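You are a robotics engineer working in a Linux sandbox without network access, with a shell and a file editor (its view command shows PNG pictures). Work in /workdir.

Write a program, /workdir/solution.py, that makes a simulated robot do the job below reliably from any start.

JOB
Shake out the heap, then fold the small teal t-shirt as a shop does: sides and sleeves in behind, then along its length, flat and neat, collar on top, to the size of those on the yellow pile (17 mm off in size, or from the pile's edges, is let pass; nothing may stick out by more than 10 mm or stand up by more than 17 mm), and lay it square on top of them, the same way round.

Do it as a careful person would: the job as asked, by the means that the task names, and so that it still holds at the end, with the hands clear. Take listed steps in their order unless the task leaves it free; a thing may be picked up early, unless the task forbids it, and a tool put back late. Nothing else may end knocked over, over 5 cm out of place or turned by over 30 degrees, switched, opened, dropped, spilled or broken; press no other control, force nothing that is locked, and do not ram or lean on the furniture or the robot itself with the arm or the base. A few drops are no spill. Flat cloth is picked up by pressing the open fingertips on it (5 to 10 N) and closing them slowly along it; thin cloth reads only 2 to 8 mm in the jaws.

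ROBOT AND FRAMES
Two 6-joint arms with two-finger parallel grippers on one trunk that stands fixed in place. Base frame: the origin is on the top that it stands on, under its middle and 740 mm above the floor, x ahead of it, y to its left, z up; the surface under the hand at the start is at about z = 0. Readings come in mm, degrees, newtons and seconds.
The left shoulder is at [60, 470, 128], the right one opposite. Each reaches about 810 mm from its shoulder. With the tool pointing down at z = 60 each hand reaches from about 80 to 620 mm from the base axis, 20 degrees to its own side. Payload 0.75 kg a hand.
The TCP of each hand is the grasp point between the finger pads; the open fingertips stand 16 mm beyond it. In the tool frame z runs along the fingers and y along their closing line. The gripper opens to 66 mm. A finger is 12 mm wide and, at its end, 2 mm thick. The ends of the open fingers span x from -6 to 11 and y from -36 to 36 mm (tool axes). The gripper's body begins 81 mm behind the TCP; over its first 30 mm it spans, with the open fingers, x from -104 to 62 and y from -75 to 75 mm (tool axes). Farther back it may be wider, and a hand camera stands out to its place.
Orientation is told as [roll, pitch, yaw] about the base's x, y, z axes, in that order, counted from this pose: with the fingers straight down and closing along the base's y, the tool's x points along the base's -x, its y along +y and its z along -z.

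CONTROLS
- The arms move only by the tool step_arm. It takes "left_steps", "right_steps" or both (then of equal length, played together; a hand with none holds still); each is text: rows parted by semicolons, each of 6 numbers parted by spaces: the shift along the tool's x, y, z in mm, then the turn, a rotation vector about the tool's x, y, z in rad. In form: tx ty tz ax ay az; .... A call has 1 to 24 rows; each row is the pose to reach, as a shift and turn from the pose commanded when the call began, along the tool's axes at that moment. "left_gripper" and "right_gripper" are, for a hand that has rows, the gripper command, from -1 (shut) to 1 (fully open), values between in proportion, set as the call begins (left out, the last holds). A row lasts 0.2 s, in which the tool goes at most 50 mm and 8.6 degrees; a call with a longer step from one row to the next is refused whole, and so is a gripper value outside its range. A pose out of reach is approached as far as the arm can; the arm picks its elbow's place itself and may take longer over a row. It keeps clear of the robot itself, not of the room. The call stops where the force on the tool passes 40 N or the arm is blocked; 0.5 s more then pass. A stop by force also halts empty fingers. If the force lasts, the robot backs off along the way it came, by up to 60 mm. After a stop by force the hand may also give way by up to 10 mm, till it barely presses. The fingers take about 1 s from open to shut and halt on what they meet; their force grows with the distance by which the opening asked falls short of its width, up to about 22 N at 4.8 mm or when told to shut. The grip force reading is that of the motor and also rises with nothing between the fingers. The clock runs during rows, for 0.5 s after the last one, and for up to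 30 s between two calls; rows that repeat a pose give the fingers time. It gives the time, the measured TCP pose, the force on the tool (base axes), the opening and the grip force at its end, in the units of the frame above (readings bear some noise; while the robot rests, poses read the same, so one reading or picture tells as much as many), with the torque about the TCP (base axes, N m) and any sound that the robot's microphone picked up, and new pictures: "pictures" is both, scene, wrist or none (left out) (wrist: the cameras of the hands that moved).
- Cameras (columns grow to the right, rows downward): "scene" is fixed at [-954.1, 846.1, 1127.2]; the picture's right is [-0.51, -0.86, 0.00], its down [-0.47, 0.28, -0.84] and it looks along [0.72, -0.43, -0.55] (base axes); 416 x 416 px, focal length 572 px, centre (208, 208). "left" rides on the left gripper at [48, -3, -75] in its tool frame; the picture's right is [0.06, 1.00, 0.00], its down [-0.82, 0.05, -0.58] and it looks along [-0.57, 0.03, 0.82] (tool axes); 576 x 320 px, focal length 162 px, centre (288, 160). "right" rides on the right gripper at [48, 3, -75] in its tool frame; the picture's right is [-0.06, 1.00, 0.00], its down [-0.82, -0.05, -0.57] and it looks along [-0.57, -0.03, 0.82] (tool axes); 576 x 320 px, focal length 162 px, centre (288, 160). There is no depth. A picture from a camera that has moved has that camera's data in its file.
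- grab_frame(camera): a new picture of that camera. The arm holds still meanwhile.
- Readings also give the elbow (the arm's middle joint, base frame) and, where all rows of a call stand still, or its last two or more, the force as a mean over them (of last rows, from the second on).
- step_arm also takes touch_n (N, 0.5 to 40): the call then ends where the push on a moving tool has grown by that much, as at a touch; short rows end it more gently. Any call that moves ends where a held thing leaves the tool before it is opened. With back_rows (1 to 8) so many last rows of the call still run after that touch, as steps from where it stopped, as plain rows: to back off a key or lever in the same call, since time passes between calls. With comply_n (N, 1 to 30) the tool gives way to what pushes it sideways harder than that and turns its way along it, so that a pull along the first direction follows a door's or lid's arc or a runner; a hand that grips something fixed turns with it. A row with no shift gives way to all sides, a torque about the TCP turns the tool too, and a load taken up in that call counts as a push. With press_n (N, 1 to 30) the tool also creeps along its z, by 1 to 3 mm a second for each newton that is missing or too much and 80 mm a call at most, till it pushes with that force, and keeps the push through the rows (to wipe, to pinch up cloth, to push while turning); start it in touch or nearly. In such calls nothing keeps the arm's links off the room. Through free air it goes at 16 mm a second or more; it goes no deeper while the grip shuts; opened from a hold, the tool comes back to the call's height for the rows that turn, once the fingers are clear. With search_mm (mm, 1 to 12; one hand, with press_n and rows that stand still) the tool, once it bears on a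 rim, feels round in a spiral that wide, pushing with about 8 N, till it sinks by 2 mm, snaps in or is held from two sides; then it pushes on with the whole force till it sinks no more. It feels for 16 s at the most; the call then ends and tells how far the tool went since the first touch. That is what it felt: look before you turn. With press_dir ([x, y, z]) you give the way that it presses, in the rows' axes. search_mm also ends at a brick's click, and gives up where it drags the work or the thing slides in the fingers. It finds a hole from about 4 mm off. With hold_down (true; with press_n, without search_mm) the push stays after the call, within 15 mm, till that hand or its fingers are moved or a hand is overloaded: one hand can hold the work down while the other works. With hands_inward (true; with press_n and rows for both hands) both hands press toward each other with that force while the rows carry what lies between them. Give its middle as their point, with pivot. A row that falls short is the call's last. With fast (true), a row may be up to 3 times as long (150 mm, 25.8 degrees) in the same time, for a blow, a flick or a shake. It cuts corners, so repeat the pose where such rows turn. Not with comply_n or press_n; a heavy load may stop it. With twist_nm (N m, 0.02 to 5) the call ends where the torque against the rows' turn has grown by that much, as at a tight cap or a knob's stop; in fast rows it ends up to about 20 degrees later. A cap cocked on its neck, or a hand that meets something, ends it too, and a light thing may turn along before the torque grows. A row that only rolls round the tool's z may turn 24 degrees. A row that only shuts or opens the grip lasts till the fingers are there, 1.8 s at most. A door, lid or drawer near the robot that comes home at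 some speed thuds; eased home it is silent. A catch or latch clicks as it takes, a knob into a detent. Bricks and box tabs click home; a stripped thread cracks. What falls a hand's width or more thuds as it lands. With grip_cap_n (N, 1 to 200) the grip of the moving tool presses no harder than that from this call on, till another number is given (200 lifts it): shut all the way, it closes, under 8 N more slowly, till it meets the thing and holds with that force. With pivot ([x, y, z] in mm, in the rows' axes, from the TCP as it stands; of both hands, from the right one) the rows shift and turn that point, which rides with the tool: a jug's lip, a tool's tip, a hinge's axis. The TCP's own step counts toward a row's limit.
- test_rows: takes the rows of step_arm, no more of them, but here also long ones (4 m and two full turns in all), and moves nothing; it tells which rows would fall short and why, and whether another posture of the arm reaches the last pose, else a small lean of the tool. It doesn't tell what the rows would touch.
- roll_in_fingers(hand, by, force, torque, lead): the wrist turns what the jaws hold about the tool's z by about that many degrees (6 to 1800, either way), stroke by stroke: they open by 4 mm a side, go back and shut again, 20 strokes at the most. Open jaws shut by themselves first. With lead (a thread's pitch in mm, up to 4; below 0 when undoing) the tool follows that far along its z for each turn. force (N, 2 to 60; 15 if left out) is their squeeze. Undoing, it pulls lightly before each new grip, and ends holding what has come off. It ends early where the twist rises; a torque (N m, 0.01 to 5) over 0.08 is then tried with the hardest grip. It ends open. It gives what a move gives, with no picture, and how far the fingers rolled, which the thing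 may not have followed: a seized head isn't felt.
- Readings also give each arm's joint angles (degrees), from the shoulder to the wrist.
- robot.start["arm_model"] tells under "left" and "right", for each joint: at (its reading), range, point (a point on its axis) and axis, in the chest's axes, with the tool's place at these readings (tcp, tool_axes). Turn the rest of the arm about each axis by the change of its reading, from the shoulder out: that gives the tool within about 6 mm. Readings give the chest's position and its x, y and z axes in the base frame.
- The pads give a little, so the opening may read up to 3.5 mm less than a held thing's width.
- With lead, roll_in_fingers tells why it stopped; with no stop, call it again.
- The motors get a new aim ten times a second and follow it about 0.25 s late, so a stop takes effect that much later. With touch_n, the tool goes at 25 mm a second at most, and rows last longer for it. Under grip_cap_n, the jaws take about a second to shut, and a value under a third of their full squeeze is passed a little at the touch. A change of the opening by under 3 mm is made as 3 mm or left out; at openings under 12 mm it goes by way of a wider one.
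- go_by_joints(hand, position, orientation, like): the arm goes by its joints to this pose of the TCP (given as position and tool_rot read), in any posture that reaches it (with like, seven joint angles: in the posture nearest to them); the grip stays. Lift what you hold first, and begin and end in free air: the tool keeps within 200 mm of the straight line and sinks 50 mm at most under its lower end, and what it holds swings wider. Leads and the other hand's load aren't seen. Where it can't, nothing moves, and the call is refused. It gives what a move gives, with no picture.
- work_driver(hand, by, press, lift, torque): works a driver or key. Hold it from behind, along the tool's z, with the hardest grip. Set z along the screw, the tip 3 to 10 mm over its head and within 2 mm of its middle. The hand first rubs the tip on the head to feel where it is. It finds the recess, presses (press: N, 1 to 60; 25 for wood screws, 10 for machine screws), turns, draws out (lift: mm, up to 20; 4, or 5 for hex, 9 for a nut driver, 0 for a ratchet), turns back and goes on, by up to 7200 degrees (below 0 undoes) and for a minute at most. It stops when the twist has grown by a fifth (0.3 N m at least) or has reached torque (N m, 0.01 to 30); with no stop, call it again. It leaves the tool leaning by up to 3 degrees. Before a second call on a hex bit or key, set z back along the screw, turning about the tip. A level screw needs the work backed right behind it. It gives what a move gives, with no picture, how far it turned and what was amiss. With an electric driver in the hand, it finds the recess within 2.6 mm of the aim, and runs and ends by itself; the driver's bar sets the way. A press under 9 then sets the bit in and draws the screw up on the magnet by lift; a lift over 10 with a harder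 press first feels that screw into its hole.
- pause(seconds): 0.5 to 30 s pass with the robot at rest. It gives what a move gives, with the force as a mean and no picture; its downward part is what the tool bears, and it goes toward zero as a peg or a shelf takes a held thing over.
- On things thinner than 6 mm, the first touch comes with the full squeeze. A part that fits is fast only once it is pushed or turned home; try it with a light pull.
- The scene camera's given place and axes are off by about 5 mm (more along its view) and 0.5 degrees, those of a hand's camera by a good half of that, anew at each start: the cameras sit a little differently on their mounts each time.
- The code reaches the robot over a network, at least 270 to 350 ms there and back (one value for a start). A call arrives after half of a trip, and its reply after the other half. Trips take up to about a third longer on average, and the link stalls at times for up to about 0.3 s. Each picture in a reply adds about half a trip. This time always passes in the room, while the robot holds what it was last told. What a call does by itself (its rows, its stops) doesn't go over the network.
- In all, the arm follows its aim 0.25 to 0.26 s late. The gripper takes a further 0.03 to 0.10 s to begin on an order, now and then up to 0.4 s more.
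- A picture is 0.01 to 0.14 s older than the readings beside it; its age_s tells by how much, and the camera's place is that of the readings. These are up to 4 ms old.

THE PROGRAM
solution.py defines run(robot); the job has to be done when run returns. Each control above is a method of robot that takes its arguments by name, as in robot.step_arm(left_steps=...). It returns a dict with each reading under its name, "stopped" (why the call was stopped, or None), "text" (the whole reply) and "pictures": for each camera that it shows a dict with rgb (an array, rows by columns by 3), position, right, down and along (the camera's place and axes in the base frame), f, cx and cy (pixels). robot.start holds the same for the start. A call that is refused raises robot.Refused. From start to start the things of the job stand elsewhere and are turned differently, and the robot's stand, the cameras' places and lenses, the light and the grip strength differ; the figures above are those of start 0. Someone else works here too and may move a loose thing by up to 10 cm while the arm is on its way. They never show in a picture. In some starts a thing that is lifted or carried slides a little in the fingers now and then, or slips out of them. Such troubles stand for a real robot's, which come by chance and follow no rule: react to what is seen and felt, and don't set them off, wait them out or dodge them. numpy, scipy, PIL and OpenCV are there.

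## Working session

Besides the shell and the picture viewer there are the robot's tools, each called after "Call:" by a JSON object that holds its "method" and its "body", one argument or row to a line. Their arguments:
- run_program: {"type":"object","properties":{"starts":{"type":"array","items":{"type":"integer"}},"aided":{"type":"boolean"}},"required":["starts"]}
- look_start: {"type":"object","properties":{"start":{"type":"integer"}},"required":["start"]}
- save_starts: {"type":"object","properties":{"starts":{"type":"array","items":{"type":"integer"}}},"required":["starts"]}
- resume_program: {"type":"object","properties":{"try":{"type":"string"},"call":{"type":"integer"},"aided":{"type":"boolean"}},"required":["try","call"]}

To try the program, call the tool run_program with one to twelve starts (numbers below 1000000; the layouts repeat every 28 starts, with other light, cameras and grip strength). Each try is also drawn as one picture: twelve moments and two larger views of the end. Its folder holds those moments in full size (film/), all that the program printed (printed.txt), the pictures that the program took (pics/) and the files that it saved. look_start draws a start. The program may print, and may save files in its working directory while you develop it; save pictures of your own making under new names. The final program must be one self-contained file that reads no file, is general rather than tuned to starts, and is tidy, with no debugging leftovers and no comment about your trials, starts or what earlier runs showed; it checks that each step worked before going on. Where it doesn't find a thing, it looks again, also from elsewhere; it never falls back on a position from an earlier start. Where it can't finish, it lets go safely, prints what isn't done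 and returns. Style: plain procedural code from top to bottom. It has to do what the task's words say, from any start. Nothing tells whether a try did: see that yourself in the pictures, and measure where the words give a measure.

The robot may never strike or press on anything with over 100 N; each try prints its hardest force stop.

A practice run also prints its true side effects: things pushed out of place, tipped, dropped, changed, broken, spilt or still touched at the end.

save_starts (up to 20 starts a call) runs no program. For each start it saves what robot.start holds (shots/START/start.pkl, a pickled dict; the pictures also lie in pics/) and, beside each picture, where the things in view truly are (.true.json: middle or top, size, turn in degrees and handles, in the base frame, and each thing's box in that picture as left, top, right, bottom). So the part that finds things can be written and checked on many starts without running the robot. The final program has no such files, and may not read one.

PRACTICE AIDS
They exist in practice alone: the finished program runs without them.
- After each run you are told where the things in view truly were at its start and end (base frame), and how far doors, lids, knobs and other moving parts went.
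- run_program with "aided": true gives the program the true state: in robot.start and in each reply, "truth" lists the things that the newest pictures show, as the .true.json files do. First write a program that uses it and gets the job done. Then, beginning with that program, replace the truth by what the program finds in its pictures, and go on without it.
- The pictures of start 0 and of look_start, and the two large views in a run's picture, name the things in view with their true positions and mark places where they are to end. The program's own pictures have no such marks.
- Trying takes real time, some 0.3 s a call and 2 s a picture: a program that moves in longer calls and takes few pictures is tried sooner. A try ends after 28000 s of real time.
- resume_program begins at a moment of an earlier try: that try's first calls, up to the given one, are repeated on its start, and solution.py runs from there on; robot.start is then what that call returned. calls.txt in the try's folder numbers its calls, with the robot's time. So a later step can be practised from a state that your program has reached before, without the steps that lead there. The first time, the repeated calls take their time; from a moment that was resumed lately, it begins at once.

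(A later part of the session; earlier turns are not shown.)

```bash
cd /workdir && cat src/a_core.py src/c_hands.py
```

```text
"""Shake out a heaped t-shirt, fold it as a shop does and lay it on the pile.

Lengths are mm, angles are degrees. A hand's pose is six numbers: x, y, z of the fingertips, how far
the fingers lean away from the shoulder, how far they lean to the left, and the roll about them.
"""
import cv2
import numpy as np
from scipy.ndimage import map_coordinates
from scipy.optimize import least_squares

HANDS = ("left", "right")
SHOULDER = {"left": np.array([60.0, 470.0, 128.0]), "right": np.array([60.0, -470.0, 128.0])}
UPPER_ARM, FOREARM, WRIST_TO_TCP, TCP_TO_TIP = 306.0, 300.0, 199.7, 16.0
DOWN = np.diag([-1.0, 1.0, -1.0])
X, Y, Z = np.eye(3)

STATE = {}


class Unfinished(Exception):
    """A step of the job could not be done."""


# ---------------------------------------------------------------- geometry

def unit(v):
    v = np.asarray(v, float)
    return v / (np.linalg.norm(v, axis=-1, keepdims=True) + 1e-9)


def turn(vector):
    """Rotation matrix of a rotation vector in degrees."""
    return cv2.Rodrigues(np.radians(np.asarray(vector, float)))[0]


def rotation_vector(matrix):
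    return np.degrees(cv2.Rodrigues(matrix)[0].ravel())


def heading(v):
    return float(np.degrees(np.arctan2(v[1], v[0])))


def toward(angle):
    return np.array([np.cos(np.radians(angle)), np.sin(np.radians(angle))])


def wrap(angle, period=360.0):
    return (angle + period / 2) % period - period / 2


def placed(points, place):
    """Points of a flat thing's own frame in the base frame; place is x, y, heading."""
    return np.asarray(points, float) @ turn(Z * place[2])[:2, :2].T + place[:2]


def local(points, place):
    return (np.asarray(points, float) - place[:2]) @ turn(Z * place[2])[:2, :2]


def raised(points, z):
    points = np.asarray(points, float)
    return np.concatenate([points, np.full(points.shape[:-1] + (1,), float(z))], -1)


def box(length, width):
    return np.array([[1, 1], [1, -1], [-1, -1], [-1, 1]]) * [length / 2, width / 2]


# ---------------------------------------------------------------- the arms

def frame(hand, pose):
    """TCP and tool axes of a pose."""
    azimuth = heading(pose[:2] - SHOULDER[hand][:2])
    axes = turn(Z * azimuth) @ turn(-Y * pose[3]) @ turn(X * pose[4]) @ DOWN @ turn(Z * pose[5])
    return pose[:3] - TCP_TO_TIP * axes[:, 2], axes


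def pose_for(hand, tip, fingers, closing, roll_near=0.0, period=180.0):
    """The pose whose fingers point along one direction and close along another."""
    tip = np.asarray(tip, float)
    d = turn(-Z * heading(tip[:2] - SHOULDER[hand][:2])) @ unit(fingers)
    pose = np.r_[tip, np.degrees(np.arctan2(d[0], -d[2])), np.degrees(np.arcsin(d[1])), 0.0]
    axes = frame(hand, pose)[1]
    roll = np.degrees(np.arctan2(-closing @ axes[:, 0], closing @ axes[:, 1]))
    pose[5] = roll_near + wrap(roll - roll_near, period)
    return pose


def joints(hand, tcp, axes):
    """A point and the axis of each joint, and the bend of the wrist."""
    shoulder = SHOULDER[hand]
    wrist = tcp - WRIST_TO_TCP * axes[:, 2]
    span = np.linalg.norm(wrist - shoulder)
    out = unit(wrist - shoulder)
    side = unit(np.cross(Z, out))
    cos = np.clip((UPPER_ARM ** 2 + span ** 2 - FOREARM ** 2) / (2 * UPPER_ARM * span), -1, 1)
    elbow = shoulder + UPPER_ARM * (cos * out + np.sqrt(1 - cos ** 2) * np.cross(out, side))
    forearm = unit(wrist - elbow)
    pitch = np.cross(forearm, axes[:, 2])
    pitch = unit(pitch * np.sign(pitch @ side) + 0.01 * side)
    bend = np.degrees(np.arccos(np.clip(forearm @ axes[:, 2], -1, 1)))
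    return [(shoulder, Z), (shoulder, side), (elbow, side), (wrist, forearm), (wrist, pitch), (tcp, axes[:, 2])], bend


def reachable(hand, pose):
    chain, bend = joints(hand, *frame(hand, pose))
    wrist = chain[3][0] - SHOULDER[hand]
    in_front = wrist[:2] @ unit(pose[:2] - SHOULDER[hand][:2]) > 70
    return in_front and 180 < np.linalg.norm(wrist) < 580 and bend < 122 and chain[2][0][1] > -530


def eased(hand, tip, closing, fingers, roll_near, period):
    """The pose nearest to the one asked that the arm reaches with ease by leaning the fingers, or None."""
    tip = np.asarray(tip, float)
    side = unit(np.cross(Z, tip - SHOULDER[hand]))
    closing = side if closing is None else np.r_[closing, 0.0][:3]
    for lean in sorted(range(-39, 101, 3), key=abs):
        pose = pose_for(hand, tip, turn(-side * lean) @ unit(fingers), closing, roll_near, period)
        if reachable(hand, pose):
            return pose
    return None


def easy_pose(hand, tip, closing=None, fingers=-Z, roll_near=0.0, period=180.0):
    pose = eased(hand, tip, closing, fingers, roll_near, period)
    if pose is None:
        raise Unfinished("a place lies out of the %s hand's reach" % hand)
    return pose


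def shifted(hand, pose, by):
    """A pose moved elsewhere, turned as little as may be."""
    axes = frame(hand, pose)[1]
    return easy_pose(hand, pose[:3] + by, axes[:, 1], axes[:, 2], pose[5])


def joint_error(chain, offsets):
    """Rotation and shift from where the motors read the hand to where it is."""
    spin, shift = np.eye(3), np.zeros(3)
    for (point, axis), angle in zip(chain, offsets):
        step = turn(axis * angle)
        shift = shift + spin @ (point - step @ point)
        spin = spin @ step
    return spin, shift


def reading(hand, reply):
    roll, pitch, yaw = reply[hand + "_tool_rot"]
    return np.array(reply[hand + "_position"], float), turn(Z * yaw) @ turn(Y * pitch) @ turn(X * roll) @ DOWN


def where(hand):
    """The pose that a hand has got to."""
    tcp, axes = reading(hand, STATE["reply"])
    spin, shift = joint_error(joints(hand, tcp, axes)[0], STATE["offsets"][hand])
    tcp, axes = spin @ tcp + shift, spin @ axes
    return pose_for(hand, tcp + TCP_TO_TIP * axes[:, 2], axes[:, 2], axes[:, 1], STATE["pose"][hand][5], 360.0)


def command_for(hand, pose):
    """What the motors must read for a pose. A nearly straight wrist is kept in the arm's plane."""
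    goal, goal_axes = frame(hand, pose)
    share = np.clip((joints(hand, goal, goal_axes)[1] - 15) / 15, 0, 1)
    tcp, axes = goal, goal_axes
    for _ in range(3):
        spin, shift = joint_error(joints(hand, tcp, axes)[0], STATE["offsets"][hand])
        tip = spin.T @ (pose[:3] - shift)
        plain = frame(hand, np.r_[tip, pose[3:]])[1]
        axes = turn(share * rotation_vector(spin.T @ goal_axes @ plain.T)) @ plain
        tcp = tip - TCP_TO_TIP * axes[:, 2]
    return tcp, axes


def resync(hand):
    STATE["command"][hand] = reading(hand, STATE["reply"])
    STATE["pose"][hand] = where(hand)


def row_text(hand, commands):
    tcp, axes = STATE["command"][hand]
    rows = [np.r_[axes.T @ (p - tcp), np.radians(rotation_vector(axes.T @ r))] for p, r in commands]
    return ";".join(" ".join("%.5f" % v for v in row) for row in rows)


def plan(routes, step=45.0, swivel=7.5):
    """Cut the hands' routes into rows; the hands pass their waypoints together."""
    now = {hand: STATE["pose"][hand] for hand in routes}
    last = {hand: STATE["command"][hand] for hand in routes}
    rows = {hand: [] for hand in routes}
    for i in range(max(len(route) for route in routes.values())):
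        goal = {hand: np.array(route[min(i, len(route) - 1)], float) for hand, route in routes.items()}
        count = 1
        while True:
            part, excess = {}, 0.0
            for hand in routes:
                poses = np.linspace(now[hand], goal[hand], count + 1)[1:]
                part[hand] = [(pose, command_for(hand, pose)) for pose in poses]
                chain = [last[hand]] + [command for _, command in part[hand]]
                for (p, r), (q, s) in zip(chain, chain[1:]):
                    excess = max(excess, np.linalg.norm(q - p) / step, np.linalg.norm(rotation_vector(r.T @ s)) / swivel)
            if excess <= 1:
                break
            if count > 150:
                raise Unfinished("no smooth way for the hand")
            count = max(count + 1, int(count * min(excess, 8)))
        for hand in routes:
            rows[hand] += part[hand]
            last[hand] = part[hand][-1][1]
        now = goal
    return rows


def move(routes, grip=None, step=45.0, swivel=7.5, rest=0, **options):
    """Take each hand through its waypoints. Tells whether the whole way was gone."""
    routes = {hand: np.atleast_2d(np.array(route, float)) for hand, route in routes.items()}
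    rows = plan(routes, step, swivel)
    rows = {hand: part + [part[-1]] * rest for hand, part in rows.items()}
    count = len(next(iter(rows.values())))
    for first in range(0, count, 24):
        arguments = dict(options)
        if first + 24 < count:
            arguments.pop("pictures", None)
        for hand, part in rows.items():
            arguments[hand + "_steps"] = row_text(hand, [command for _, command in part[first:first + 24]])
            if grip is not None and first == 0:
                arguments[hand + "_gripper"] = grip
        reply = STATE["reply"] = STATE["robot"].step_arm(**arguments)
        cut_short = bool(reply["stopped"]) or any("out of reach" in key for key in reply)
        for hand, part in rows.items():
            pose, (tcp, axes) = part[first:first + 24][-1]
            crept = ((reading(hand, reply)[0] - tcp) @ axes[:, 2] + 3) * axes[:, 2] * ("press_n" in options)
            STATE["pose"][hand], STATE["command"][hand] = pose + np.r_[crept, 0, 0, 0], (tcp + crept, axes)
            if cut_short:
                resync(hand)
        if cut_short:
            return False
    return True


def jaws(width):
    """Gripper command for an opening."""
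    return width / 33.0 - 1.0


def stay(hands, **options):
    return move({hand: STATE["pose"][hand] for hand in hands}, **options)


def begin(robot):
    STATE.update(robot=robot, reply=robot.start, command={}, pose={hand: np.zeros(6) for hand in HANDS},
                 offsets={hand: np.zeros(6) for hand in HANDS}, mount={hand: np.zeros(6) for hand in HANDS})
    for hand in HANDS:
        resync(hand)


# ---------------------------------------------------------------- handling cloth

PARK = {"left": [330, 400, 280, 0, 0, 0], "right": [330, -300, 280, 0, 0, 0]}
OWN_SIDE = {"left": 1, "right": -1}
HAND_BALLS = np.array([[0, 52, -95, 25], [0, -52, -95, 25], [-80, 0, -105, 28], [45, 0, -90, 22],
                       [0, 25, -45, 20], [0, -25, -45, 20]])
MAST_BALLS = np.vstack([np.linspace([0, 0, 100, 18], [-160, 0, 570, 18], 16), [[0, 0, 20, 50], [0, 0, 60, 38]]])
BASKET_SIDE, BASKET_TOP = 365.0, 90.0


class Setback(Exception):
    """A step went wrong in a way that a fresh try may mend."""


def balls(hand, pose):
    """An arm as balls: x, y, z, radius."""
    tcp, axes = frame(hand, pose)
    chain = joints(hand, tcp, axes)[0]
    links = np.vstack([np.linspace(chain[2][0], chain[3][0], 8), np.linspace(chain[3][0], tcp - 100 * axes[:, 2], 4)])
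    return np.vstack([np.c_[links, np.full(12, 36)], np.c_[tcp + HAND_BALLS[:, :3] @ axes.T, HAND_BALLS[:, 3]]])


def gap(a, b):
    return (np.linalg.norm(a[:, None, :3] - b[None, :, :3], axis=-1) - a[:, None, 3] - b[None, :, 3]).min()


def room_gap(arm):
    """How far an arm stays from the mast, the table, the pile and the basket."""
    over_pile = (np.abs(local(arm[:, :2], STATE["pile"])) < PILE_SIZE / 2 + arm[:, 3:]).all(1)
    ground = np.where(arm[:, 1] + arm[:, 3] > BASKET_SIDE, BASKET_TOP, np.where(over_pile, PILE_TOP, 0.0))
    return min(gap(arm, MAST_BALLS) - 15, (arm[:, 2] - arm[:, 3] - ground).min())


def pinch_choices(hand, grip, scoop, slack):
    """Poses that can pinch at a grip, each with its cost and its balls, the best first.

    The finger outside the cloth's edge should be the lower one, so that it gets all layers.
    """
    choices = []
    for swivel in np.unique([0, -slack, slack, -slack / 2, slack / 2]):
        inward = np.r_[toward(heading(grip["inward"]) + swivel), 0]
        for sense in grip.get("senses", (1, -1)):
            for lean in range(-45, 46, 9):
                for cant in scoop + np.array([0, 8, -6, 16, 24, -14]):
                    fingers = turn(inward * lean) @ turn(np.cross(inward, Z) * cant) @ -Z
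                    pose = pose_for(hand, np.r_[grip["point"] - 10 * inward[:2], 0], fingers, sense * inward, 0.0, 360.0)
                    rolls = np.abs([pose[5], pose[5] - grip.get("spin", 0)])
                    if rolls.max() < 155 and reachable(hand, pose):
                        arm = balls(hand, pose)
                        cost = abs(swivel) / 10 + abs(lean) / 18 + abs(cant - scoop) / 8 + 5 * (cant < -2) + rolls.mean() / 100
                        if room_gap(arm) > 8:
                            choices.append((cost, pose, arm))
    return sorted(choices, key=lambda choice: choice[0])


def pinch_poses(grips, scoop=6, slack=15):
    """Poses for the grips of one or two hands that keep them apart, or None."""
    choices = [pinch_choices(hand, grip, scoop, slack)[:80] for hand, grip in grips.items()]
    if len(choices) == 1:
        teams = [(choice,) for choice in choices[0]]
    else:
        teams = sorted(((a, b) for a in choices[0] for b in choices[1]), key=lambda team: team[0][0] + team[1][0])
    for team in teams:
        if len(team) == 1 or gap(team[0][2], team[1][2]) > 20:
            return {hand: choice[1] for hand, choice in zip(grips, team)}
    return None


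def holding(hand):
    return 0.6 < STATE["reply"][hand + "_opening"] < 15


def go(routes, **options):
    """A move through free air."""
    if not move(routes, **options):
        raise Setback("a hand was stopped on its way")


def carry(routes, **options):
    """A move with cloth in the hands."""
    if not (move(routes, **options) and all(holding(hand) for hand in routes)):
        raise Setback("the cloth slipped from a hand")


def pinch(options, width=36, scoop=6, slack=15):
    """Press on the cloth and shut the fingers, at the first set of grips that the hands can get at.

    A grip is the point where the fingers are to meet and the way from the cloth's edge inward.
    The inner finger stays where it is while the outer one sweeps the edge up to it.
    """
    for grips in options:
        poses = pinch_poses(grips, scoop, slack)
        if poses:
            break
    else:
        raise Setback("the hands cannot get at the cloth")
    sweeps = {}
    for hand, grip in grips.items():
        closing = frame(hand, poses[hand])[1][:, 1] * width / 2
        sweeps[hand] = np.r_[closing[:2] * np.sign(closing[:2] @ grip["inward"]), -abs(closing[2]), 0, 0, 0]
        poses[hand] = np.r_[grip["point"], 0, poses[hand][3:]] - sweeps[hand]
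    idle = {hand: PARK[hand] for hand in HANDS if hand not in grips and not holding(hand)}
    go({hand: shifted(hand, pose, Z * 130) for hand, pose in poses.items()} | idle, grip=jaws(width))
    near = {hand: shifted(hand, pose, Z * 30) for hand, pose in poses.items()}
    move(near, step=30, rest=1)
    lag = {hand: np.clip(near[hand][:3] - where(hand)[:3], -25, 25) for hand in poses}
    move({hand: pose + np.r_[lag[hand] + 8 * Z, 0, 0, 0] for hand, pose in poses.items()}, step=20, rest=1)
    for _ in range(4):
        before = [where(hand)[2] for hand in poses]
        stay(poses, press_n=7, rest=2)
        if max(np.subtract(before, [where(hand)[2] for hand in poses])) < 5:
            break
    move({hand: STATE["pose"][hand] + sweeps[hand] for hand in poses}, grip=-1, press_n=7, step=7, rest=3)
    if not all(holding(hand) for hand in poses):
        raise Setback("the fingers caught no cloth")
    return grips


def settle(goals):
    """Make up for the lag of the soft joints, so that the hands come to rest where they should."""
    for _ in range(2):
        errors = {hand: goal[:3] - where(hand)[:3] for hand, goal in goals.items()}
        if np.abs(list(errors.values())).max() > 3:
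            carry({hand: STATE["pose"][hand] + np.r_[np.clip(0.8 * error, -10, 10), 0, 0, 0] for hand, error in errors.items()}, rest=1)


def let_go(hands, away=(0, 0)):
    """Open the fingers a little, and draw them off and up."""
    stay(hands, grip=jaws(24), rest=1)
    go({hand: [shifted(hand, STATE["pose"][hand], np.r_[away, rise]) for rise in (18, 130)] for hand in hands})


def pair_poses(station, width, spreads, back):
    """Poses of two hands side by side that lean apart and back, and how clear they keep."""
    facing, poses = toward(station[3]), {}
    for (hand, side), spread in zip(OWN_SIDE.items(), spreads):
        outward = side * toward(station[3] + 90)
        fingers = np.r_[-np.tan(np.radians(spread)) * outward - np.tan(np.radians(back)) * facing, -1]
        poses[hand] = eased(hand, np.r_[station[:2] + outward * width / 2, station[2]], side * facing, fingers,
                            side * 20 - station[3], 360.0)
        if poses[hand] is None:
            return None, -1.0
    arms = [balls(hand, pose) for hand, pose in poses.items()]
    return poses, min(gap(*arms), gap(np.vstack(arms), MAST_BALLS) - 10)


def pair(stations, width):
    """Routes for two hands side by side; a station is x, y, z of their middle and the way they face."""
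    best, routes = 0.0, None
    for left, right, back in sorted(np.ndindex(8, 4, 4), key=lambda leans: np.linalg.norm(np.multiply(leans, [1, 1, 2]))):
        poses, least = [], np.inf
        for station in np.array(stations, float):
            found, clearance = pair_poses(station, width, (8 * left, 8 * right), 12 * back)
            poses, least = poses + [found], min(least, clearance)
            if least <= best:
                break
        if least > best:
            best, routes = least, {hand: [pose[hand] for pose in poses] for hand in HANDS}
        if best > 20:
            break
    if routes is None:
        raise Unfinished("the hands cannot carry the shirt there together")
    return routes


def shake(routes):
    """Jerk the hands up and down between two poses each, and end at the first."""
    carry({hand: route[0] for hand, route in routes.items()})
    carry({hand: [low, low, high, high] * 3 for hand, (high, low) in routes.items()}, fast=True, step=100, swivel=22, rest=2)


def pair_grips(points, inward):
    """Grips for two hands side by side, the left at the first point."""
    ahead = np.sign(toward(heading(points[0] - points[1]) - 90) @ inward)
    return {hand: {"point": point, "inward": inward, "senses": [OWN_SIDE[hand] * ahead]} for hand, point in zip(HANDS, points)}


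def held_at():
    """The middle between the hands, and how far apart they are."""
    left, right = (where(hand)[:2] for hand in HANDS)
    return (left + right) / 2, np.linalg.norm(left - right)


def put_down():
    """Lower whatever the hands still hold to the free part of the table, let go and draw back."""
    held = [hand for hand in HANDS if holding(hand)]
    for hand in HANDS:
        if hand not in held:
            move({hand: STATE["pose"][hand]}, grip=jaws(30))
            move({hand: [shifted(hand, STATE["pose"][hand], Z * max(0, 160 - STATE["pose"][hand][2])), PARK[hand]]})
    if len(held) == 2:
        move(pair([(330, 110, max(where("left")[2], 200), 0), (400, 110, 35, 0)], held_at()[1]))
    elif held:
        hand, height = held[0], max(where(held[0])[2], 200)
        move({hand: [easy_pose(hand, [330, 100, z], roll_near=STATE["pose"][hand][5]) for z in (height, 50)]})
    if held:
        stay(held, grip=jaws(30), rest=1)
        move({hand: shifted(hand, STATE["pose"][hand], Z * 150) for hand in held})
```

```bash
cd /workdir && cat src/d_survey.py src/b_see.py
```

```text
# ---------------------------------------------------------------- looking at the table

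HALF_SHIRT = np.array([[14, 0], [9, 38], [0, 52], [16, 78], [39, 131], [76, 212], [102, 243], [185, 198], [189, 158],
                       [437, 158], [437, 0]], float)
SHIRT_LENGTH, HALF_WIDTH = HALF_SHIRT[-2]
CELL = 2.0
TABLE = grid((-40, -420), (680, 460), CELL)
CALIBRATION_POSES = {
    "left": [[230, 280, 354, 0, 0, 0], [333, 178, 334, 10, 0, 50], [252, 76, 285, 15, 0, 0],
             [404, 76, 245, 20, 0, 90], [334, 146, 315, 20, 0, 150], [284, -68, 187, 35, 0, 60]],
    "right": [[300, -250, 354, 0, 0, 0], [332, -198, 334, 10, 0, -50], [298, -302, 284, -10, 0, 0],
              [380, -330, 244, 0, 0, -90], [334, -247, 315, 20, 0, -150], [400, -400, 234, 0, 0, -60]]}
OPEN_FINGERS = np.array([[0, 126], [90, 132], [226, 109], [243, 117], [243, 142], [196, 262], [168, 304], [392, 304],
                         [368, 275], [331, 146], [335, 120], [345, 117], [478, 155], [576, 156], [576, 320], [0, 320]])


def look_from(routes, **options):
    go(routes, rest=2, pictures="wrist", **options)
    return [view_of(hand, STATE["reply"]) for hand in routes]


def learn_the_room():
    """Find the pile and calibrate both arms on the edges of its board and of the table."""
    views = []
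    for poses in zip(*CALIBRATION_POSES.values()):
        views += look_from(dict(zip(HANDS, poses)), grip=1)
    STATE["pile"] = rough_pile([view for view in views if view["hand"] == "right"])
    if STATE["pile"] is None:
        raise Unfinished("the yellow pile was not found")
    calibrate(views, STATE["pile"])
    go({"left": easy_pose("left", [330, 230, 320], Y), "right": PARK["right"]})


def shirt_pixels(view):
    """Masks of the shirt with its print, of the pile, and of the robot."""
    warm = view["yellow"] | view["orange"]
    count, labels = cv2.connectedComponents(warm.astype(np.uint8))
    yellow_share = np.bincount(labels.ravel(), view["yellow"].ravel(), count) / np.bincount(labels.ravel())
    pile = warm & (yellow_share[labels] > 0.4) & (np.bincount(labels.ravel())[labels] > 150)
    shirt = cv2.morphologyEx((view["teal"] | warm & ~pile).astype(np.uint8), cv2.MORPH_CLOSE, np.ones((3, 3))) > 0
    fingers = cv2.fillPoly(np.zeros(shirt.shape, np.uint8), [OPEN_FINGERS], 1)[:, ::OWN_SIDE[view["hand"]]] > 0
    return shirt, pile, fingers | grown(view["dark"], 7)


def largest(mask):
    count, labels = cv2.connectedComponents(cv2.morphologyEx(mask.astype(np.uint8), cv2.MORPH_OPEN, np.ones((3, 3))))
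    sizes = np.bincount(labels.ravel(), minlength=2)[1:]
    return labels == 1 + sizes.argmax()


def from_above(views, height=4.0):
    """The views joined into maps of the table; the nearest and steepest view counts most.

    The footprint is where all views see the shirt, which also holds for a tall heap.
    """
    points = raised(TABLE, height)
    weights, sums, footprint = 1e-12, 0.0, True
    for view in views:
        shirt, pile, robot = shirt_pixels(view)
        pixels, ray = project(view, points), points - view["eye"]
        visible = sample(robot, pixels, 1.0) < 0.01
        weight = visible * (300 * ray[..., 2] ** 2 / np.linalg.norm(ray, axis=-1) ** 3) ** 6
        here = np.stack([sample(mask, pixels) for mask in (shirt, pile, shirt & (view["orange"] | view["yellow"]))])
        weights, sums = weights + weight, sums + weight * here
        footprint = footprint & (~visible | (here[0] + here[1] > 0.1))
    shirt, pile, emblem = sums / weights > 0.5
    return {"shirt": largest(shirt), "footprint": largest(shirt & footprint), "pile": largest(pile), "print": emblem}


def area(mask):
    return mask.sum() * CELL ** 2


def survey(stations=(150, 320, 490)):
    """Look over the free part of the table with both hands."""
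    views = []
    for x in sorted(stations, reverse=bool(STATE["pose"]["left"][0] > np.mean(stations))):
        views += look_from({"left": easy_pose("left", [x, 220, 300], Y), "right": easy_pose("right", [x, -40, 300], Y)}, grip=1)
    sight = from_above(views)
    if area(sight["shirt"]) < 5000:
        raise Unfinished("the teal shirt was not found")
    return sight


def end_of(shirt, direction):
    """The outermost bit of cloth in a direction, and the way it points."""
    points = TABLE[shirt]
    tip = points[np.argmax(points @ direction)]
    tip = points[np.linalg.norm(points - tip, axis=1) < 10].mean(0)
    outward = unit(tip - points[np.linalg.norm(points - tip, axis=1) < 45].mean(0))
    return tip + 3 * outward, outward


def rim(mask, place, axis, side, stations):
    """How far a mask reaches along one of a place's axes, to one side, at some stations on the other."""
    points = local(TABLE[mask], place)
    return side * np.array([np.max(side * points[np.abs(points[:, 1 - axis] - station) < 1.5, axis], initial=-999) + 0.5
                            for station in stations])


def fitted_line(stations, values):
    """Slope, offset and unevenness of the line through most of some values."""
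    first, second = np.triu_indices(len(stations), len(stations) // 3)
    slope = np.median((values[second] - values[first]) / (stations[second] - stations[first]))
    offset = np.median(values - slope * stations)
    return slope, offset, np.percentile(np.abs(values - slope * stations - offset), 90)


def outline():
    """Points all round the flat shirt in its own frame, whose x runs from the collar to the hem."""
    half = np.vstack([np.linspace(a, b, int(np.linalg.norm(b - a) / 6), endpoint=False) for a, b in zip(HALF_SHIRT, HALF_SHIRT[1:])])
    return np.vstack([half, half * [1, -1]])


def depth_in(mask):
    """A function that tells how far points lie inside a mask."""
    inside, outside = (cv2.distanceTransform(part.astype(np.uint8), cv2.DIST_L2, 5) for part in (mask, ~mask))
    depth = CELL * (inside - outside - mask + 0.5)
    return lambda points: map_coordinates(depth, (points - TABLE[0, 0]).T / CELL, order=1, cval=-99.0)


def fitted_outline(depth, points, place):
    """The place near a rough one where points lie best on a mask's edge, and how far each is off."""
    fit = least_squares(lambda place: depth(placed(points, place)), place, loss="cauchy", f_scale=3.0)
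    return fit.x, np.abs(fit.fun)


def find_shoulders(shirt):
    """The shirt's place as its collar and shoulders tell it; None unless they lie flat and free."""
    depth, points = depth_in(shirt), outline()
    points = points[points[:, 0] < 45]
    contours = cv2.findContours(shirt.astype(np.uint8), cv2.RETR_EXTERNAL, cv2.CHAIN_APPROX_NONE)[0]
    edge = TABLE[tuple(max(contours, key=len)[:, 0, ::-1].T)]
    places = []
    for k, right in enumerate(edge):
        onward = np.roll(edge, k * -1, 0)[::-1]
        left = onward[np.argmax(np.linalg.norm(onward - right, axis=1) > 2 * HALF_SHIRT[4, 1])]
        angle = heading(left - right) - 90
        places.append(np.r_[(left + right) / 2 - HALF_SHIRT[4, 0] * toward(angle), angle])
    place, errors = fitted_outline(depth, points, min(places, key=lambda place: np.mean(depth(placed(points, place)) ** 2)))
    say("shoulders", place, np.sqrt(np.mean(errors ** 2)))
    return place if np.sqrt(np.mean(errors ** 2)) < 3 else None


def grip_on(mask, place, point, outward, depth):
    """A grip on the cloth's edge near a point of a place's frame; outward is an angle in that frame."""
    spot = np.r_[placed(point, place), place[2] + outward]
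    return {"point": placed([np.median(rim(mask, spot, 0, 1, [-4, 0, 4])) - depth, 0], spot), "inward": -toward(spot[2])}


def fitted_box(mask, place):
    """Place, length and width of a nearly rectangular thing, from a rough place of it."""
    for _ in range(3):
        points = local(TABLE[mask], place)
        low, high = np.percentile(points, [15, 85], axis=0)
        along = np.arange(low[0], high[0], 4.0)
        slopes = [fitted_line(along, rim(mask, place, 1, side, along))[0] for side in (1, -1)]
        place = np.r_[placed((low + high) / 2, place), place[2] + np.degrees(np.mean(slopes))]
    half = (high - low) / 2
    ends = np.array([[side * np.percentile(side * rim(mask, place, axis, side, np.linspace(-1, 1, 31) * half[1 - axis]), 70)
                      for axis in (0, 1)] for side in (-1, 1)])
    return np.r_[placed(ends.mean(0), place), place[2]], ends[1] - ends[0]


def look_at_pile(height):
    """Maps from the right hand above the pile, true at some height."""
    views = []
    for x, y in ((-75, -30), (25, 30)):
        views += look_from({"right": easy_pose("right", np.r_[STATE["pile"][:2] + [x, y], 290], Y)}, grip=1)
    return from_above(views, height)

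# ---------------------------------------------------------------- pictures

PILE_SIZE, PILE_TOP = np.array([229.0, 189.0]), 50.0
BOARD_SIZE, BOARD_TOP = np.array([280.0, 240.0]), 8.0
FINGER_CORNERS = np.array([[9.2, -33.5, 16.0], [9.2, 33.5, 16.0]])


def colours(rgb):
    """Masks of the teal cloth, its orange print, the yellow pile and the black robot."""
    r, g, b = cv2.GaussianBlur(rgb.astype(np.float32), (0, 0), 0.8).transpose(2, 0, 1)
    teal = (g - r) / (g + r + 20) > 0.06
    warm = (r - b) / (r + 20) > 0.55
    orange = warm & (g < 0.58 * r)
    return {"teal": teal, "orange": orange, "yellow": warm & ~orange, "dark": ~teal & (np.maximum(r, g) < 50)}


def view_of(hand, reply):
    picture = reply["pictures"][hand]
    tcp, axes = reading(hand, reply)
    view = dict(picture, hand=hand, tcp=tcp, axes=axes, chain=joints(hand, tcp, axes)[0], **colours(picture["rgb"]))
    view["eye"], view["sight"] = camera_place(view, STATE["offsets"][hand], STATE["mount"][hand])
    return view


def camera_place(view, offsets, mount):
    spin, shift = joint_error(view["chain"], offsets)
    sight = turn(view["axes"] @ mount[:3]) @ np.stack([view["right"], view["down"], view["along"]], 1)
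    return spin @ (view["position"] + view["axes"] @ mount[3:]) + shift, spin @ sight


def project(view, points, place=None):
    """Pixel columns and rows of points; those behind the camera land far outside."""
    eye, sight = place or (view["eye"], view["sight"])
    d = (points - eye) @ sight
    pixels = view["f"] * d[..., :2] / np.maximum(d[..., 2:], 1.0) + [view["cx"] - 0.5, view["cy"] - 0.5]
    return np.where(d[..., 2:] > 10, np.clip(pixels, -999, 9999), -999.0)


def sample(image, pixels, outside=0.0):
    """An image's values at a table of pixels."""
    return cv2.remap(image.astype(np.float32), pixels.astype(np.float32), None, cv2.INTER_LINEAR,
                     borderMode=cv2.BORDER_CONSTANT, borderValue=outside)


def grown(mask, size):
    return cv2.dilate(mask.astype(np.uint8), np.ones((size, size), np.uint8)) > 0


def grid(low, high, cell):
    """Table of x, y points; rows run along x."""
    return np.stack(np.meshgrid(np.arange(low[0], high[0], cell), np.arange(low[1], high[1], cell), indexing="ij"), -1)


def drawn(polygon, points):
    """Mask of a polygon on a grid."""
    cell = points[1, 0, 0] - points[0, 0, 0]
    mask = np.zeros(points.shape[:2], np.uint8)
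    corners = np.round((np.asarray(polygon) - points[0, 0])[:, ::-1] / cell * 16).astype(np.int32)
    return cv2.fillPoly(mask, [corners], 1, shift=4).astype(np.float32)


def rough_pile(views):
    """Place of the pile from its colours; the print lies away from the collar."""
    points, patch = grid((-200, -600), (600, 300), 6.0), grid((-168, -168), (169, 169), 6.0)
    body, emblem = 0.0, 0.0
    for view in views:
        pixels = project(view, raised(points, PILE_TOP - 5))
        pile = view["yellow"] | view["orange"]
        body = body + sample(np.where(pile, 1.0, np.where(view["dark"], 0.0, -0.7)), pixels)
        emblem = emblem + sample(view["orange"], pixels)
    best, place = 0.0, None
    for angle in range(-180, 180, 4):
        here = np.array([0.0, 0.0, angle])
        score = (cv2.filter2D(body, -1, drawn(placed(box(*PILE_SIZE), here), patch))
                 + cv2.filter2D(emblem, -1, drawn(placed(box(90, 130) - [50, 0], here), patch)))
        if score.max() > best:
            best, place = score.max(), np.r_[points.reshape(-1, 2)[score.argmax()], angle]
    return place if best * 36 > 0.4 * PILE_SIZE.prod() else None


# ---------------------------------------------------------------- calibration

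def finger_corners(views):
    """Pixels of the open fingers' tips, which stay dark in all pictures of a hand."""
    bright = np.percentile([view["rgb"].mean(2) for view in views], 70, axis=0)
    bright = cv2.resize(cv2.GaussianBlur(bright.astype(np.float32), (0, 0), 0.6), None, fx=4, fy=4)
    corners = []
    for column, inward in ((232, 1), (343, -1)):
        window = bright[4 * 105:4 * 150, 4 * (column - 22):4 * (column + 22)]
        rows, columns = np.nonzero(window < np.mean(np.percentile(window, [3, 70])))
        i = np.argmax(0.6 * inward * columns - rows)
        corners.append([column - 22 + (columns[i] - 1.5) / 4, 105 + (rows[i] - 1.5) / 4])
    return np.array(corners)


def landmarks(room):
    """Points on the edges of the board and of the table: where, along what, toward the bright side."""
    front, left, back = room[5:8]
    board = raised(placed(box(*room[3:5]), room[:3]), BOARD_TOP)
    table = raised([[front, -560], [front, left], [back, left], [back, -560]], 0.0) @ turn(Z * room[8]).T
    edges = [(board[i - 1], board[i], 30) for i in range(4)] + [(table[i], table[i + 1], 60) for i in range(3)]
    points = np.vstack([a + (b - a) * np.linspace(0.05, 0.95, n)[:, None] for a, b, n in edges])
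    along = np.vstack([np.tile(unit(b - a), (n, 1)) for a, b, n in edges])
    return points, along, np.cross(along, Z), np.repeat(np.arange(7), [n for _, _, n in edges])


def edge_strengths(view, points, along, inward, offsets):
    """How much brighter the picture gets across each edge point, at some pixel offsets."""
    if "shade" not in view:
        view["shade"] = np.log(cv2.GaussianBlur(view["rgb"][..., 2].astype(np.float32), (0, 0), 0.7) + 8)
        view["busy"] = grown(view["teal"] | view["yellow"] | view["orange"] | view["dark"], 5)
    pixels = project(view, points)
    tangent = unit(project(view, points + along) - pixels)
    normal = tangent[:, ::-1] * [-1, 1]
    normal *= np.sign(((project(view, points + inward) - pixels) * normal).sum(1))[:, None]
    line = pixels[:, None] + offsets[None, :, None] * normal[:, None]
    strength = sum(sample(view["shade"], line + (normal + k * tangent)[:, None], np.nan)
                   - sample(view["shade"], line + (k * tangent - normal)[:, None], np.nan) for k in (-2, 0, 2)) / 3
    strength[(sample(view["busy"], line, 1.0) > 0) | np.isnan(strength)] = -1
    return pixels, normal, strength


def edge_matches(view, room, reach, edges):
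    points, along, inward, edge = landmarks(room)
    offsets = np.arange(-reach, reach + 0.1, 0.5)
    pixels, normal, strength = edge_strengths(view, points, along, inward, offsets)
    peak = np.clip(strength.argmax(1), 1, len(offsets) - 2)
    before, top, after = (strength[np.arange(len(peak)), peak + k] for k in (-1, 0, 1))
    good = (top > 0.04) & (top >= before) & (top >= after) & (np.minimum(before, after) > 0) & (edge < edges)
    good &= strength[:, len(offsets) // 2] > -1
    shift = offsets[peak] + 0.25 * (before - after) / np.minimum(before - 2 * top + after, -1e-6)
    return np.nonzero(good)[0], (pixels + shift[:, None] * normal)[good], normal[good]


def scan_table(views, room):
    """Put the table's edges where the pictures agree on them."""
    for k, values in ((5, np.arange(-260, 20, 5)), (6, np.arange(540, 760, 5)), (7, np.arange(620, 900, 5))):
        scores = []
        for value in values:
            room[k] = value
            points, along, inward, edge = landmarks(room)
            mine = edge == k - 1
            scores.append(sum(np.clip(edge_strengths(view, points[mine], along[mine], inward[mine],
                                                     np.arange(-2.0, 3))[2].max(1), 0, 0.2).sum() for view in views))
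        room[k] = values[np.argmax(np.convolve(scores, [1, 2, 3, 2, 1], "same"))]


def calibrate(views, pile):
    """Find the joints' offsets and the cameras' mounts that make all pictures agree.

    Returns the board's place and the share of edge points that fit.
    """
    tips = {hand: finger_corners([view for view in views if view["hand"] == hand]) for hand in HANDS}
    prior = np.r_[np.zeros(24), pile, BOARD_SIZE, -100, 625, 750, 0]
    spread = np.r_[np.tile([1.3, 0.8, 1.0, 2.5, 1.8, 2.5, 0.3, 0.3, 0.3, 3, 3, 3], 2), 40, 40, 8, 1, 1, 200, 200, 200, 0.3]
    value = prior.copy()

    def place_of(view, value):
        mine = value[12 * HANDS.index(view["hand"]):][:12]
        return camera_place(view, mine[:6], mine[6:])

    def misfit(value, matches):
        points = landmarks(value[24:])[0]
        parts = [((project(view, points[index], place_of(view, value)) - pixels) * normal).sum(1)
                 for view, (index, pixels, normal) in zip(views, matches)]
        for k, hand in enumerate(HANDS):
            view = next(view for view in views if view["hand"] == hand)
            place = camera_place(view, np.zeros(6), value[12 * k + 6:12 * k + 12])
            parts.append((project(view, view["tcp"] + FINGER_CORNERS @ view["axes"].T, place) - tips[hand]).ravel())
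        return np.concatenate(parts)

    for stage, (reach, edges) in enumerate(((24, 4), (16, 4), (8, 4), (14, 7), (8, 7), (5, 7), (3, 7), (2.5, 7))):
        if stage == 3:
            scan_table(views, value[24:])
        matches = [edge_matches(view, value[24:], reach, edges) for view in views]
        for _ in range(3):
            error = misfit(value, matches)
            slope = np.stack([(misfit(value + 1e-3 * spread * e, matches) - error) * 1e3 for e in np.eye(len(value))], 1)
            weight = 1 / (1 + (5 * error / reach) ** 2) / max(1.5, reach / 2) ** 2
            weight[-8:] = 2 / (1 + (error[-8:] / 4) ** 2)
            value -= spread * np.linalg.solve(slope.T @ (slope * weight[:, None]) + np.eye(len(value)),
                                              slope.T @ (weight * error) + (value - prior) / spread)
        for view in views:
            view["eye"], view["sight"] = place_of(view, value)
    for k, hand in enumerate(HANDS):
        STATE["offsets"][hand], STATE["mount"][hand] = value[12 * k:12 * k + 6], value[12 * k + 6:12 * k + 12]
    STATE["room"] = value[24:]
    fitting = [np.sum(np.abs(part) < 1.0) for part in np.split(error[:-8], np.cumsum([len(m[0]) for m in matches])[:-1])]
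    return value[24:27], fitting
```

```bash
cd /workdir && cat src/e_spread.py src/f_fold.py src/z_dev.py; cat dev/x7.py; cat dev/x4.py; cat mk.sh
```

```text
# ---------------------------------------------------------------- shaking out

TRAIL_FROM, TRAIL_TO = np.array([425.0, -10.0, 500.0]), np.array([170.0, 260.0, 170.0])
SPREAD_AT = np.array([130.0, 160.0, -12.0])


def pinch_end(hand, shirt, directions, idle=None):
    """Pinch the first of the cloth's ends that the hand can get at."""
    for direction in directions:
        tip, outward = end_of(shirt, direction)
        poses = pinch_poses({hand: (np.r_[tip - 16 * outward, 0], outward)})
        if poses:
            return pinch(poses, width=54, idle=idle)
    raise Setback("the %s hand cannot get at the shirt" % hand)


def hang_and_trail():
    """Shake the shirt from the left hand and trail it on the table, so that its lowest end lies apart.

    Returns the cloth's footprint and how far that end is from the hand along the cloth.
    """
    carry({"left": shifted("left", STATE["pose"]["left"], Z * 150)})
    shake({"left": [easy_pose("left", [380, 80, z], period=360.0) for z in (550, 470)]})
    carry({"left": easy_pose("left", TRAIL_FROM, period=360.0)}, rest=2)
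    carry({"left": [easy_pose("left", point, period=360.0) for point in np.linspace(TRAIL_FROM, TRAIL_TO, 4)[1:]]}, step=35)
    views = look_from({"right": easy_pose("right", [260, -40, 260], Y)}, grip=1)
    views += look_from({"right": easy_pose("right", [420, -10, 260], Y)})
    shirt = from_above(views)["footprint"]
    if area(shirt) < 3000:
        raise Setback("the trailing shirt was not seen")
    held = where("left")
    tip = end_of(shirt, unit((TRAIL_FROM - TRAIL_TO)[:2]))[0]
    return shirt, np.linalg.norm(tip - held[:2]) + 0.55 * held[2]


def open_out(shirt):
    """Find two far ends of the crumpled shirt, shake it between them and lay it down."""
    points = TABLE[shirt]
    directions = sorted((toward(angle) for angle in range(0, 360, 20)),
                        key=lambda d: points.mean(0) @ d - (points @ d).max() - 25 * d[0])
    pinch_end("left", shirt, directions, ["right"])
    along_trail = [unit((TRAIL_FROM - TRAIL_TO)[:2])]
    for regrasp in range(4):
        shirt, length = hang_and_trail()
        say("length", length)
        if length > 435 or regrasp == 3:
            break
        carry({"left": shifted("left", STATE["pose"]["left"], [-20, 20, -125])})
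        let_go(["left"])
        pinch_end("left", shirt, along_trail, ["right"])
    pinch_end("right", shirt, along_trail)
    width = min(length - 65, 400)
    shake(pair([(300, 80, 470, 0), (300, 80, 390, 0)], width))
    carry(pair([(210, 80, 370, 0)], width), rest=2)
    carry(pair([(330, 80, 260, 0), (450, 80, 140, 0), (560, 80, 30, 0)], width), step=35)
    let_go(HANDS)


def print_faces_robot(middle):
    """Whether the scene camera sees the print on the shirt that hangs by its hem under a point."""
    picture = STATE["robot"].grab_frame(camera="scene")["pictures"]["scene"]
    camera = np.array(picture["position"]), np.stack([picture["right"], picture["down"], picture["along"]], 1)
    window = np.insert(grid((-70, -330), (71, -170), 4.0), 0, 0.0, axis=-1) + middle
    share = sample(colours(picture["rgb"])["orange"], project(picture, window, camera)).mean()
    say("print share", 100 * share)
    return share > 0.04


def change_hands(width):
    """Put the hem down pointing away from the robot, and take each corner with the other hand."""
    carry(pair([(300, 130, 440, -45), (300, 130, 300, -80), (300, 130, 170, -80), (300, 70, 90, -80), (300, 10, 22, -80)], width))
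    corners = np.array([where(hand)[:2] for hand in HANDS])
    let_go(HANDS)
    go(pair([(300, 60, 200, -60), (300, 60, 200, 0)], 380))
    go(pair([(300, 30, 160, 60)], 340))
    pinch_pair(corners[::-1] - 14 * toward(100), toward(100), width=50)
    carry(pair([(300, 60, 200, 90), (300, 80, 400, 45)], width))


def lay_by_hem(hem, corners):
    """Shake the shirt by its hem and lay it out face down, the collar toward the robot."""
    inset = corners + 20 * unit(corners[::-1] - corners)
    width = pinch_pair(inset[np.argsort(-inset[:, 1])], toward(hem[2])) + 4
    middle = np.mean([where(hand)[:2] for hand in HANDS], axis=0)
    carry(pair([(*(middle + [300, 80]) / 2, 200, 0)], width))
    hang = pair([(300, 80, 510, 0), (300, 80, 450, 0)], width)
    shake(hang)
    if print_faces_robot([300, 80, 510]):
        change_hands(width)
        shake(hang)
    way = [(*placed([x, 0], SPREAD_AT), z, SPREAD_AT[2]) for x, z in ((-30, 460), (-30, 430), (120, 290), (280, 140), (385, 42), (420, 20))]
    carry(pair(way[:1], width), rest=4)
    carry(pair(way[1:], width), step=35)
    let_go(HANDS, 14 * toward(SPREAD_AT[2]))


def lies_ready(sight, hem):
    """The place of the shirt's hem and its length, if it lies flat and face down where it can be folded."""
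    collar = find_collar(sight["shirt"], hem)
    say("print", area(sight["print"]), "hem", hem)
    if collar is None or area(sight["print"]) > 600 or abs(wrap(hem[2] - SPREAD_AT[2] - 180)) > 15:
        return None
    return np.r_[hem[:2], heading(collar - hem[:2])], np.linalg.norm(collar - hem[:2])


def spread():
    """Work on the shirt until it lies ready to be folded."""
    lays = 0
    for _ in range(5):
        sight = survey()
        found = find_hem(sight["shirt"])
        ready = found and lies_ready(sight, found[0])
        if ready:
            return (sight["shirt"],) + ready
        try:
            if found and lays < 3:
                lays += 1
                lay_by_hem(*found)
            else:
                lays = 0
                open_out(sight["footprint"])
        except Setback as setback:
            say("SETBACK", setback)
            put_down()
    raise Unfinished("the shirt would not lie flat")

# ---------------------------------------------------------------- folding

def arc(start, end, height):
    """Points of the flattened half circle on which an edge of the cloth is turned over."""
    angles = np.linspace(0, np.pi, 7)[1:, None]
    flat = start + (end - start) * (1 - np.cos(angles)) / 2
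    return np.c_[flat, 14 + (height - 14) * angles / np.pi + 0.38 * np.linalg.norm(end - start) * np.sin(angles)]


def turn_in(points, axis, height, fold=PILE_SIZE[1] / 2):
    """Fold one side of the shirt over its back by a point of its edge for each hand, given in the shirt's frame."""
    side = np.sign(next(iter(points.values()))[1])
    inward = -side * toward(axis[2] + 90)
    poses = pinch_poses({hand: (np.r_[placed(point, axis), 0], inward) for hand, point in points.items()}, slack=15)
    if poses is None:
        raise Setback("the hands cannot get at the shirt's side")
    pinch(poses, width=32, idle=[hand for hand in HANDS if hand not in points], sweep=16 * inward)
    routes = {}
    for hand, point in points.items():
        start = STATE["pose"][hand]
        axes, routes[hand] = frame(hand, start)[1], []
        for k, tip in enumerate(arc(start[:2], placed([point[0], side * (2 * fold + 6) - point[1]], axis), height)):
            tilted = turn(np.cross(Z, np.r_[inward, 0]) * 6 * k) @ axes
            routes[hand].append(easy_pose(hand, tip, tilted[:, 1], tilted[:, 2], start[5]))
    carry(routes, step=25, rest=1)
    settle({hand: route[-1] for hand, route in routes.items()})
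    stay(points, pictures="wrist")
    let_go(points, 8 * inward)


def sleeve_end(shirt, axis, length, side):
    along = np.arange(0.66 * length, length, 3)
    reach = side * rim(shirt, axis, 1, side, along)
    return [along[reach > reach.max() - 5].mean(), side * reach.max()]


def hem_end(shirt, axis, side):
    return [18, rim(shirt, axis, 1, side, [15, 20, 25]).mean()]


def fold_sides(shirt, axis, length):
    """Fold both sides with their sleeves in behind. Returns the strip's mask."""
    turn_in({"left": sleeve_end(shirt, axis, length, 1), "right": hem_end(shirt, axis, 1)}, axis, 14)
    shirt = survey((150, 400))["shirt"]
    turn_in({"left": sleeve_end(shirt, axis, length, -1)}, axis, 18)
    shirt = survey((200, 450))["shirt"]
    turn_in({"left": hem_end(shirt, axis, -1)}, axis, 14)
    return survey()["shirt"]


def end_corners(mask, place, width, end, inset):
    """Two points near the corners of one end of a strip that points toward the robot, the left one first."""
    across = np.array([-1, 1]) * (width / 2 - inset)
    return placed([[np.median(rim(mask, place, 0, end, y + np.arange(-6, 7, 3))), y] for y in across], place)


def fold_length(strip, axis):
    """Bring the hem to the shoulders. Returns the packet's mask."""
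    place, size = fitted_box(strip, axis)
    say("strip", place, size)
    forward = toward(place[2])
    hem, shoulders = (end_corners(strip, place, size[1], end, 18) for end in (-1, 1))
    width = pinch_pair(hem, forward, depth=18, scoop=5)
    start = np.mean([where(hand)[:2] for hand in HANDS], axis=0)
    routes = pair([(*point, place[2] - 180) for point in arc(start, shoulders.mean(0) - 20 * forward, 24)], width)
    carry(routes, step=30, rest=1)
    settle({hand: route[-1] for hand, route in routes.items()})
    stay(HANDS, pictures="wrist")
    let_go(HANDS, 8 * forward)
    return survey((140, 280))["shirt"]


def stack(packet, axis):
    """Lift the packet by its collar end and lay it on the pile, which turns its front up."""
    go({"left": PARK["left"]})
    pile, pile_size = fitted_box(look_at_pile(PILE_TOP - 8)["pile"], STATE["pile"])
    STATE["pile"] = pile
    place, size = fitted_box(packet, axis)
    say("pile", pile, pile_size, "packet", place, size)
    inward, facing = -toward(place[2]), wrap(place[2] - 180)
    width = pinch_pair(end_corners(packet, place, size[1], 1, 18), inward, depth=30, width=46, scoop=20)
    stay(HANDS, pictures="wrist")
    held = local(np.mean([where(hand)[:2] for hand in HANDS], axis=0), place)
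    hang = held[0] + size[0] / 2
    lift = [(*placed(held - [hang * x, 0], place), z, facing) for x, z in ((0.1, 70), (0.5, 190), (0.9, 300))]
    carry(pair(lift, width), step=30, pictures="both")
    start = -size[0] / 2 - 5
    way = [(*placed([x, held[1]], pile), PILE_TOP + z, pile[2])
           for x, z in ((start, hang + 40), (start, hang + 20), (start + 0.55 * hang, 0.55 * hang + 20), (held[0] - 25, 55), (held[0] + 10, 22))]
    routes = pair([(260, -40, 310, pile[2] / 2), (*placed([0, 50], pile), 305, pile[2])] + way, width)
    carry({hand: route[:3] for hand, route in routes.items()}, step=30, rest=4, pictures="scene")
    carry({hand: route[3:] for hand, route in routes.items()}, step=20, rest=1)
    settle({hand: route[-1] for hand, route in routes.items()})
    stay(HANDS, pictures="both")
    let_go(HANDS, 10 * toward(pile[2]))
    go({"left": PARK["left"]})
    say("laid", *fitted_box(look_at_pile(PILE_TOP + 18)["shirt"], pile))

# ================================================================ DEV ONLY
import pickle, time, os, traceback
LOG = []
T0 = time.time()

def say(*a):
    with open("trace.txt", "a") as f:
        print(*[np.round(x, 1).tolist() if isinstance(x, (np.ndarray, float, np.floating)) else x for x in a], file=f)

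def teal_truth(r=None):
    for e in ([r] if r else LOG[::-1]):
        for t in e.get("truth") or []:
            if "teal" in t["name"]:
                return t

class Spy:
    def __init__(self, robot):
        self.robot, self.start, self.Refused = robot, robot.start, robot.Refused
        LOG.append(dict(robot.start))
    def __getattr__(self, name):
        def call(**kw):
            r = getattr(self.robot, name)(**kw)
            import inspect
            tag = ">".join(f.function for f in inspect.stack()[1:8][::-1] if f.function not in ("move", "stay", "run", "<module>", "main", "go", "carry", "_run_code", "look_from"))
            LOG.append(dict(r, call=name, args=kw, tag=tag, offsets=dict(STATE["offsets"]), mount=dict(STATE["mount"])))
            txt = []
            if "left_position" in r:
                old, STATE["reply"] = STATE["reply"], r
                for h in HANDS:
                    if h + "_steps" in kw:
                        txt.append(f"{h[0]}:{np.round(where(h)).astype(int).tolist()} F{np.round(r[h+'_contact_force']).astype(int).tolist()} o{r[h+'_opening']} g{r[h+'_gripper_force']:.0f}")
                STATE["reply"] = old
            if "pile" in STATE and "left_position" in r:
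                old, STATE["reply"] = STATE["reply"], r
                B = [balls(h, where(h)) for h in HANDS]
                STATE["reply"] = old
                if min(gap(*B), room_gap(B[0]), room_gap(B[1])) < 10: txt.append(f"!!gaps {gap(*B):.0f} {room_gap(B[0]):.0f} {room_gap(B[1]):.0f}")
            say(f"[{len(LOG)-1}] {tag} t={r.get('t', 0):.1f} real={time.time()-T0:.0f}", *txt, "STOP " + r["stopped"] if r.get("stopped") else "",
                *[f"{k}: {r[k]}" for k in r if "out of reach" in k or "sound" in k])
            t = teal_truth(r) if r.get("pictures") else None
            if t:
                say("      T", [[int(v) for v in c] for c in t["own_corners"]], "neck", t["neck"], "top", t["top_z"], "open", t["lies_open"])
            return r
        return call

main = run
def run(robot):
    try:
        main(Spy(robot))
    except Exception:
        say(traceback.format_exc())
        print("EXC", traceback.format_exc()[-300:])
    pickle.dump(LOG, open("log.pkl", "wb"))

def restore(robot, run, call):
    """Take over calibration and bookkeeping in a resumed try."""
    begin(robot)
    old = pickle.load(open(f"/workdir/runs/{run}/log.pkl", "rb"))
    STATE["offsets"], STATE["mount"] = old[-1]["offsets"], old[-1]["mount"]
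    for line in open(f"/workdir/runs/{run}/trace.txt"):
        if line.startswith("pile [") and "room" in line:
            STATE["pile"] = np.array(eval(line[5:].split(" room")[0]))
    for hand in HANDS:
        resync(hand)
        tcp, axes = STATE["command"][hand]
        STATE["command"][hand] = tcp + 5 * Z, axes
def run(robot):
    restore(robot, "015_start1", 65)
    sight = survey()
    for half in (150, 175, 200, 175):
        shirt = sight["shirt"]
        hem = find_hem(shirt)[0]
        collar = find_collar(shirt, hem)
        axis = hem if collar is None else np.r_[hem[:2], heading(collar - hem[:2])]
        pts = []
        for side in (-1, 1):
            most = min(half, np.max(side * rim(shirt, axis, 1, side, np.arange(300, 400, 5))) - 12)
            pts.append([rim(shirt, axis, 0, 1, [side * most])[0], side * most])
        say("PTS", np.array(pts), axis)
        hang = np.mean(pts, 0)[0]
        width = pinch_pair(placed(pts, axis), -toward(axis[2]), depth=18, scoop=5)
        carry(pair([(230, 110, 120, -8), (330, 100, 330, -8), (350, 90, hang + 110, -8)], width))
        shake(pair([(350, 90, hang + 110, -8), (350, 90, hang + 50, -8)], width))
        end = np.array([200., 120, -8])
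        way = [(*placed([x, 0], end), z, end[2]) for x, z in ((hang + 15, hang + 40), (hang + 15, hang + 5), (0.6 * hang, 0.62 * hang), (0.25 * hang, 0.3 * hang), (25, 35), (0, 14))]
        carry(pair(way[:1], width), rest=4, pictures="scene")
        carry(pair(way[1:], width), step=35)
        let_go(HANDS, -10 * toward(end[2]))
        sight = survey()
def run(robot):
    begin(robot)
    learn_the_room()
    say("pile", STATE["pile"], "room", STATE["room"])
    shirt, axis, length = spread()
    say("READY", axis, length)
    stack(fold_length(fold_sides(shirt, axis, length), axis), axis)
#!/bin/bash
cd /workdir; cat src/[a-y]_*.py "$@" src/z_dev.py > solution.py; python -m py_compile solution.py && wc -l solution.py
```

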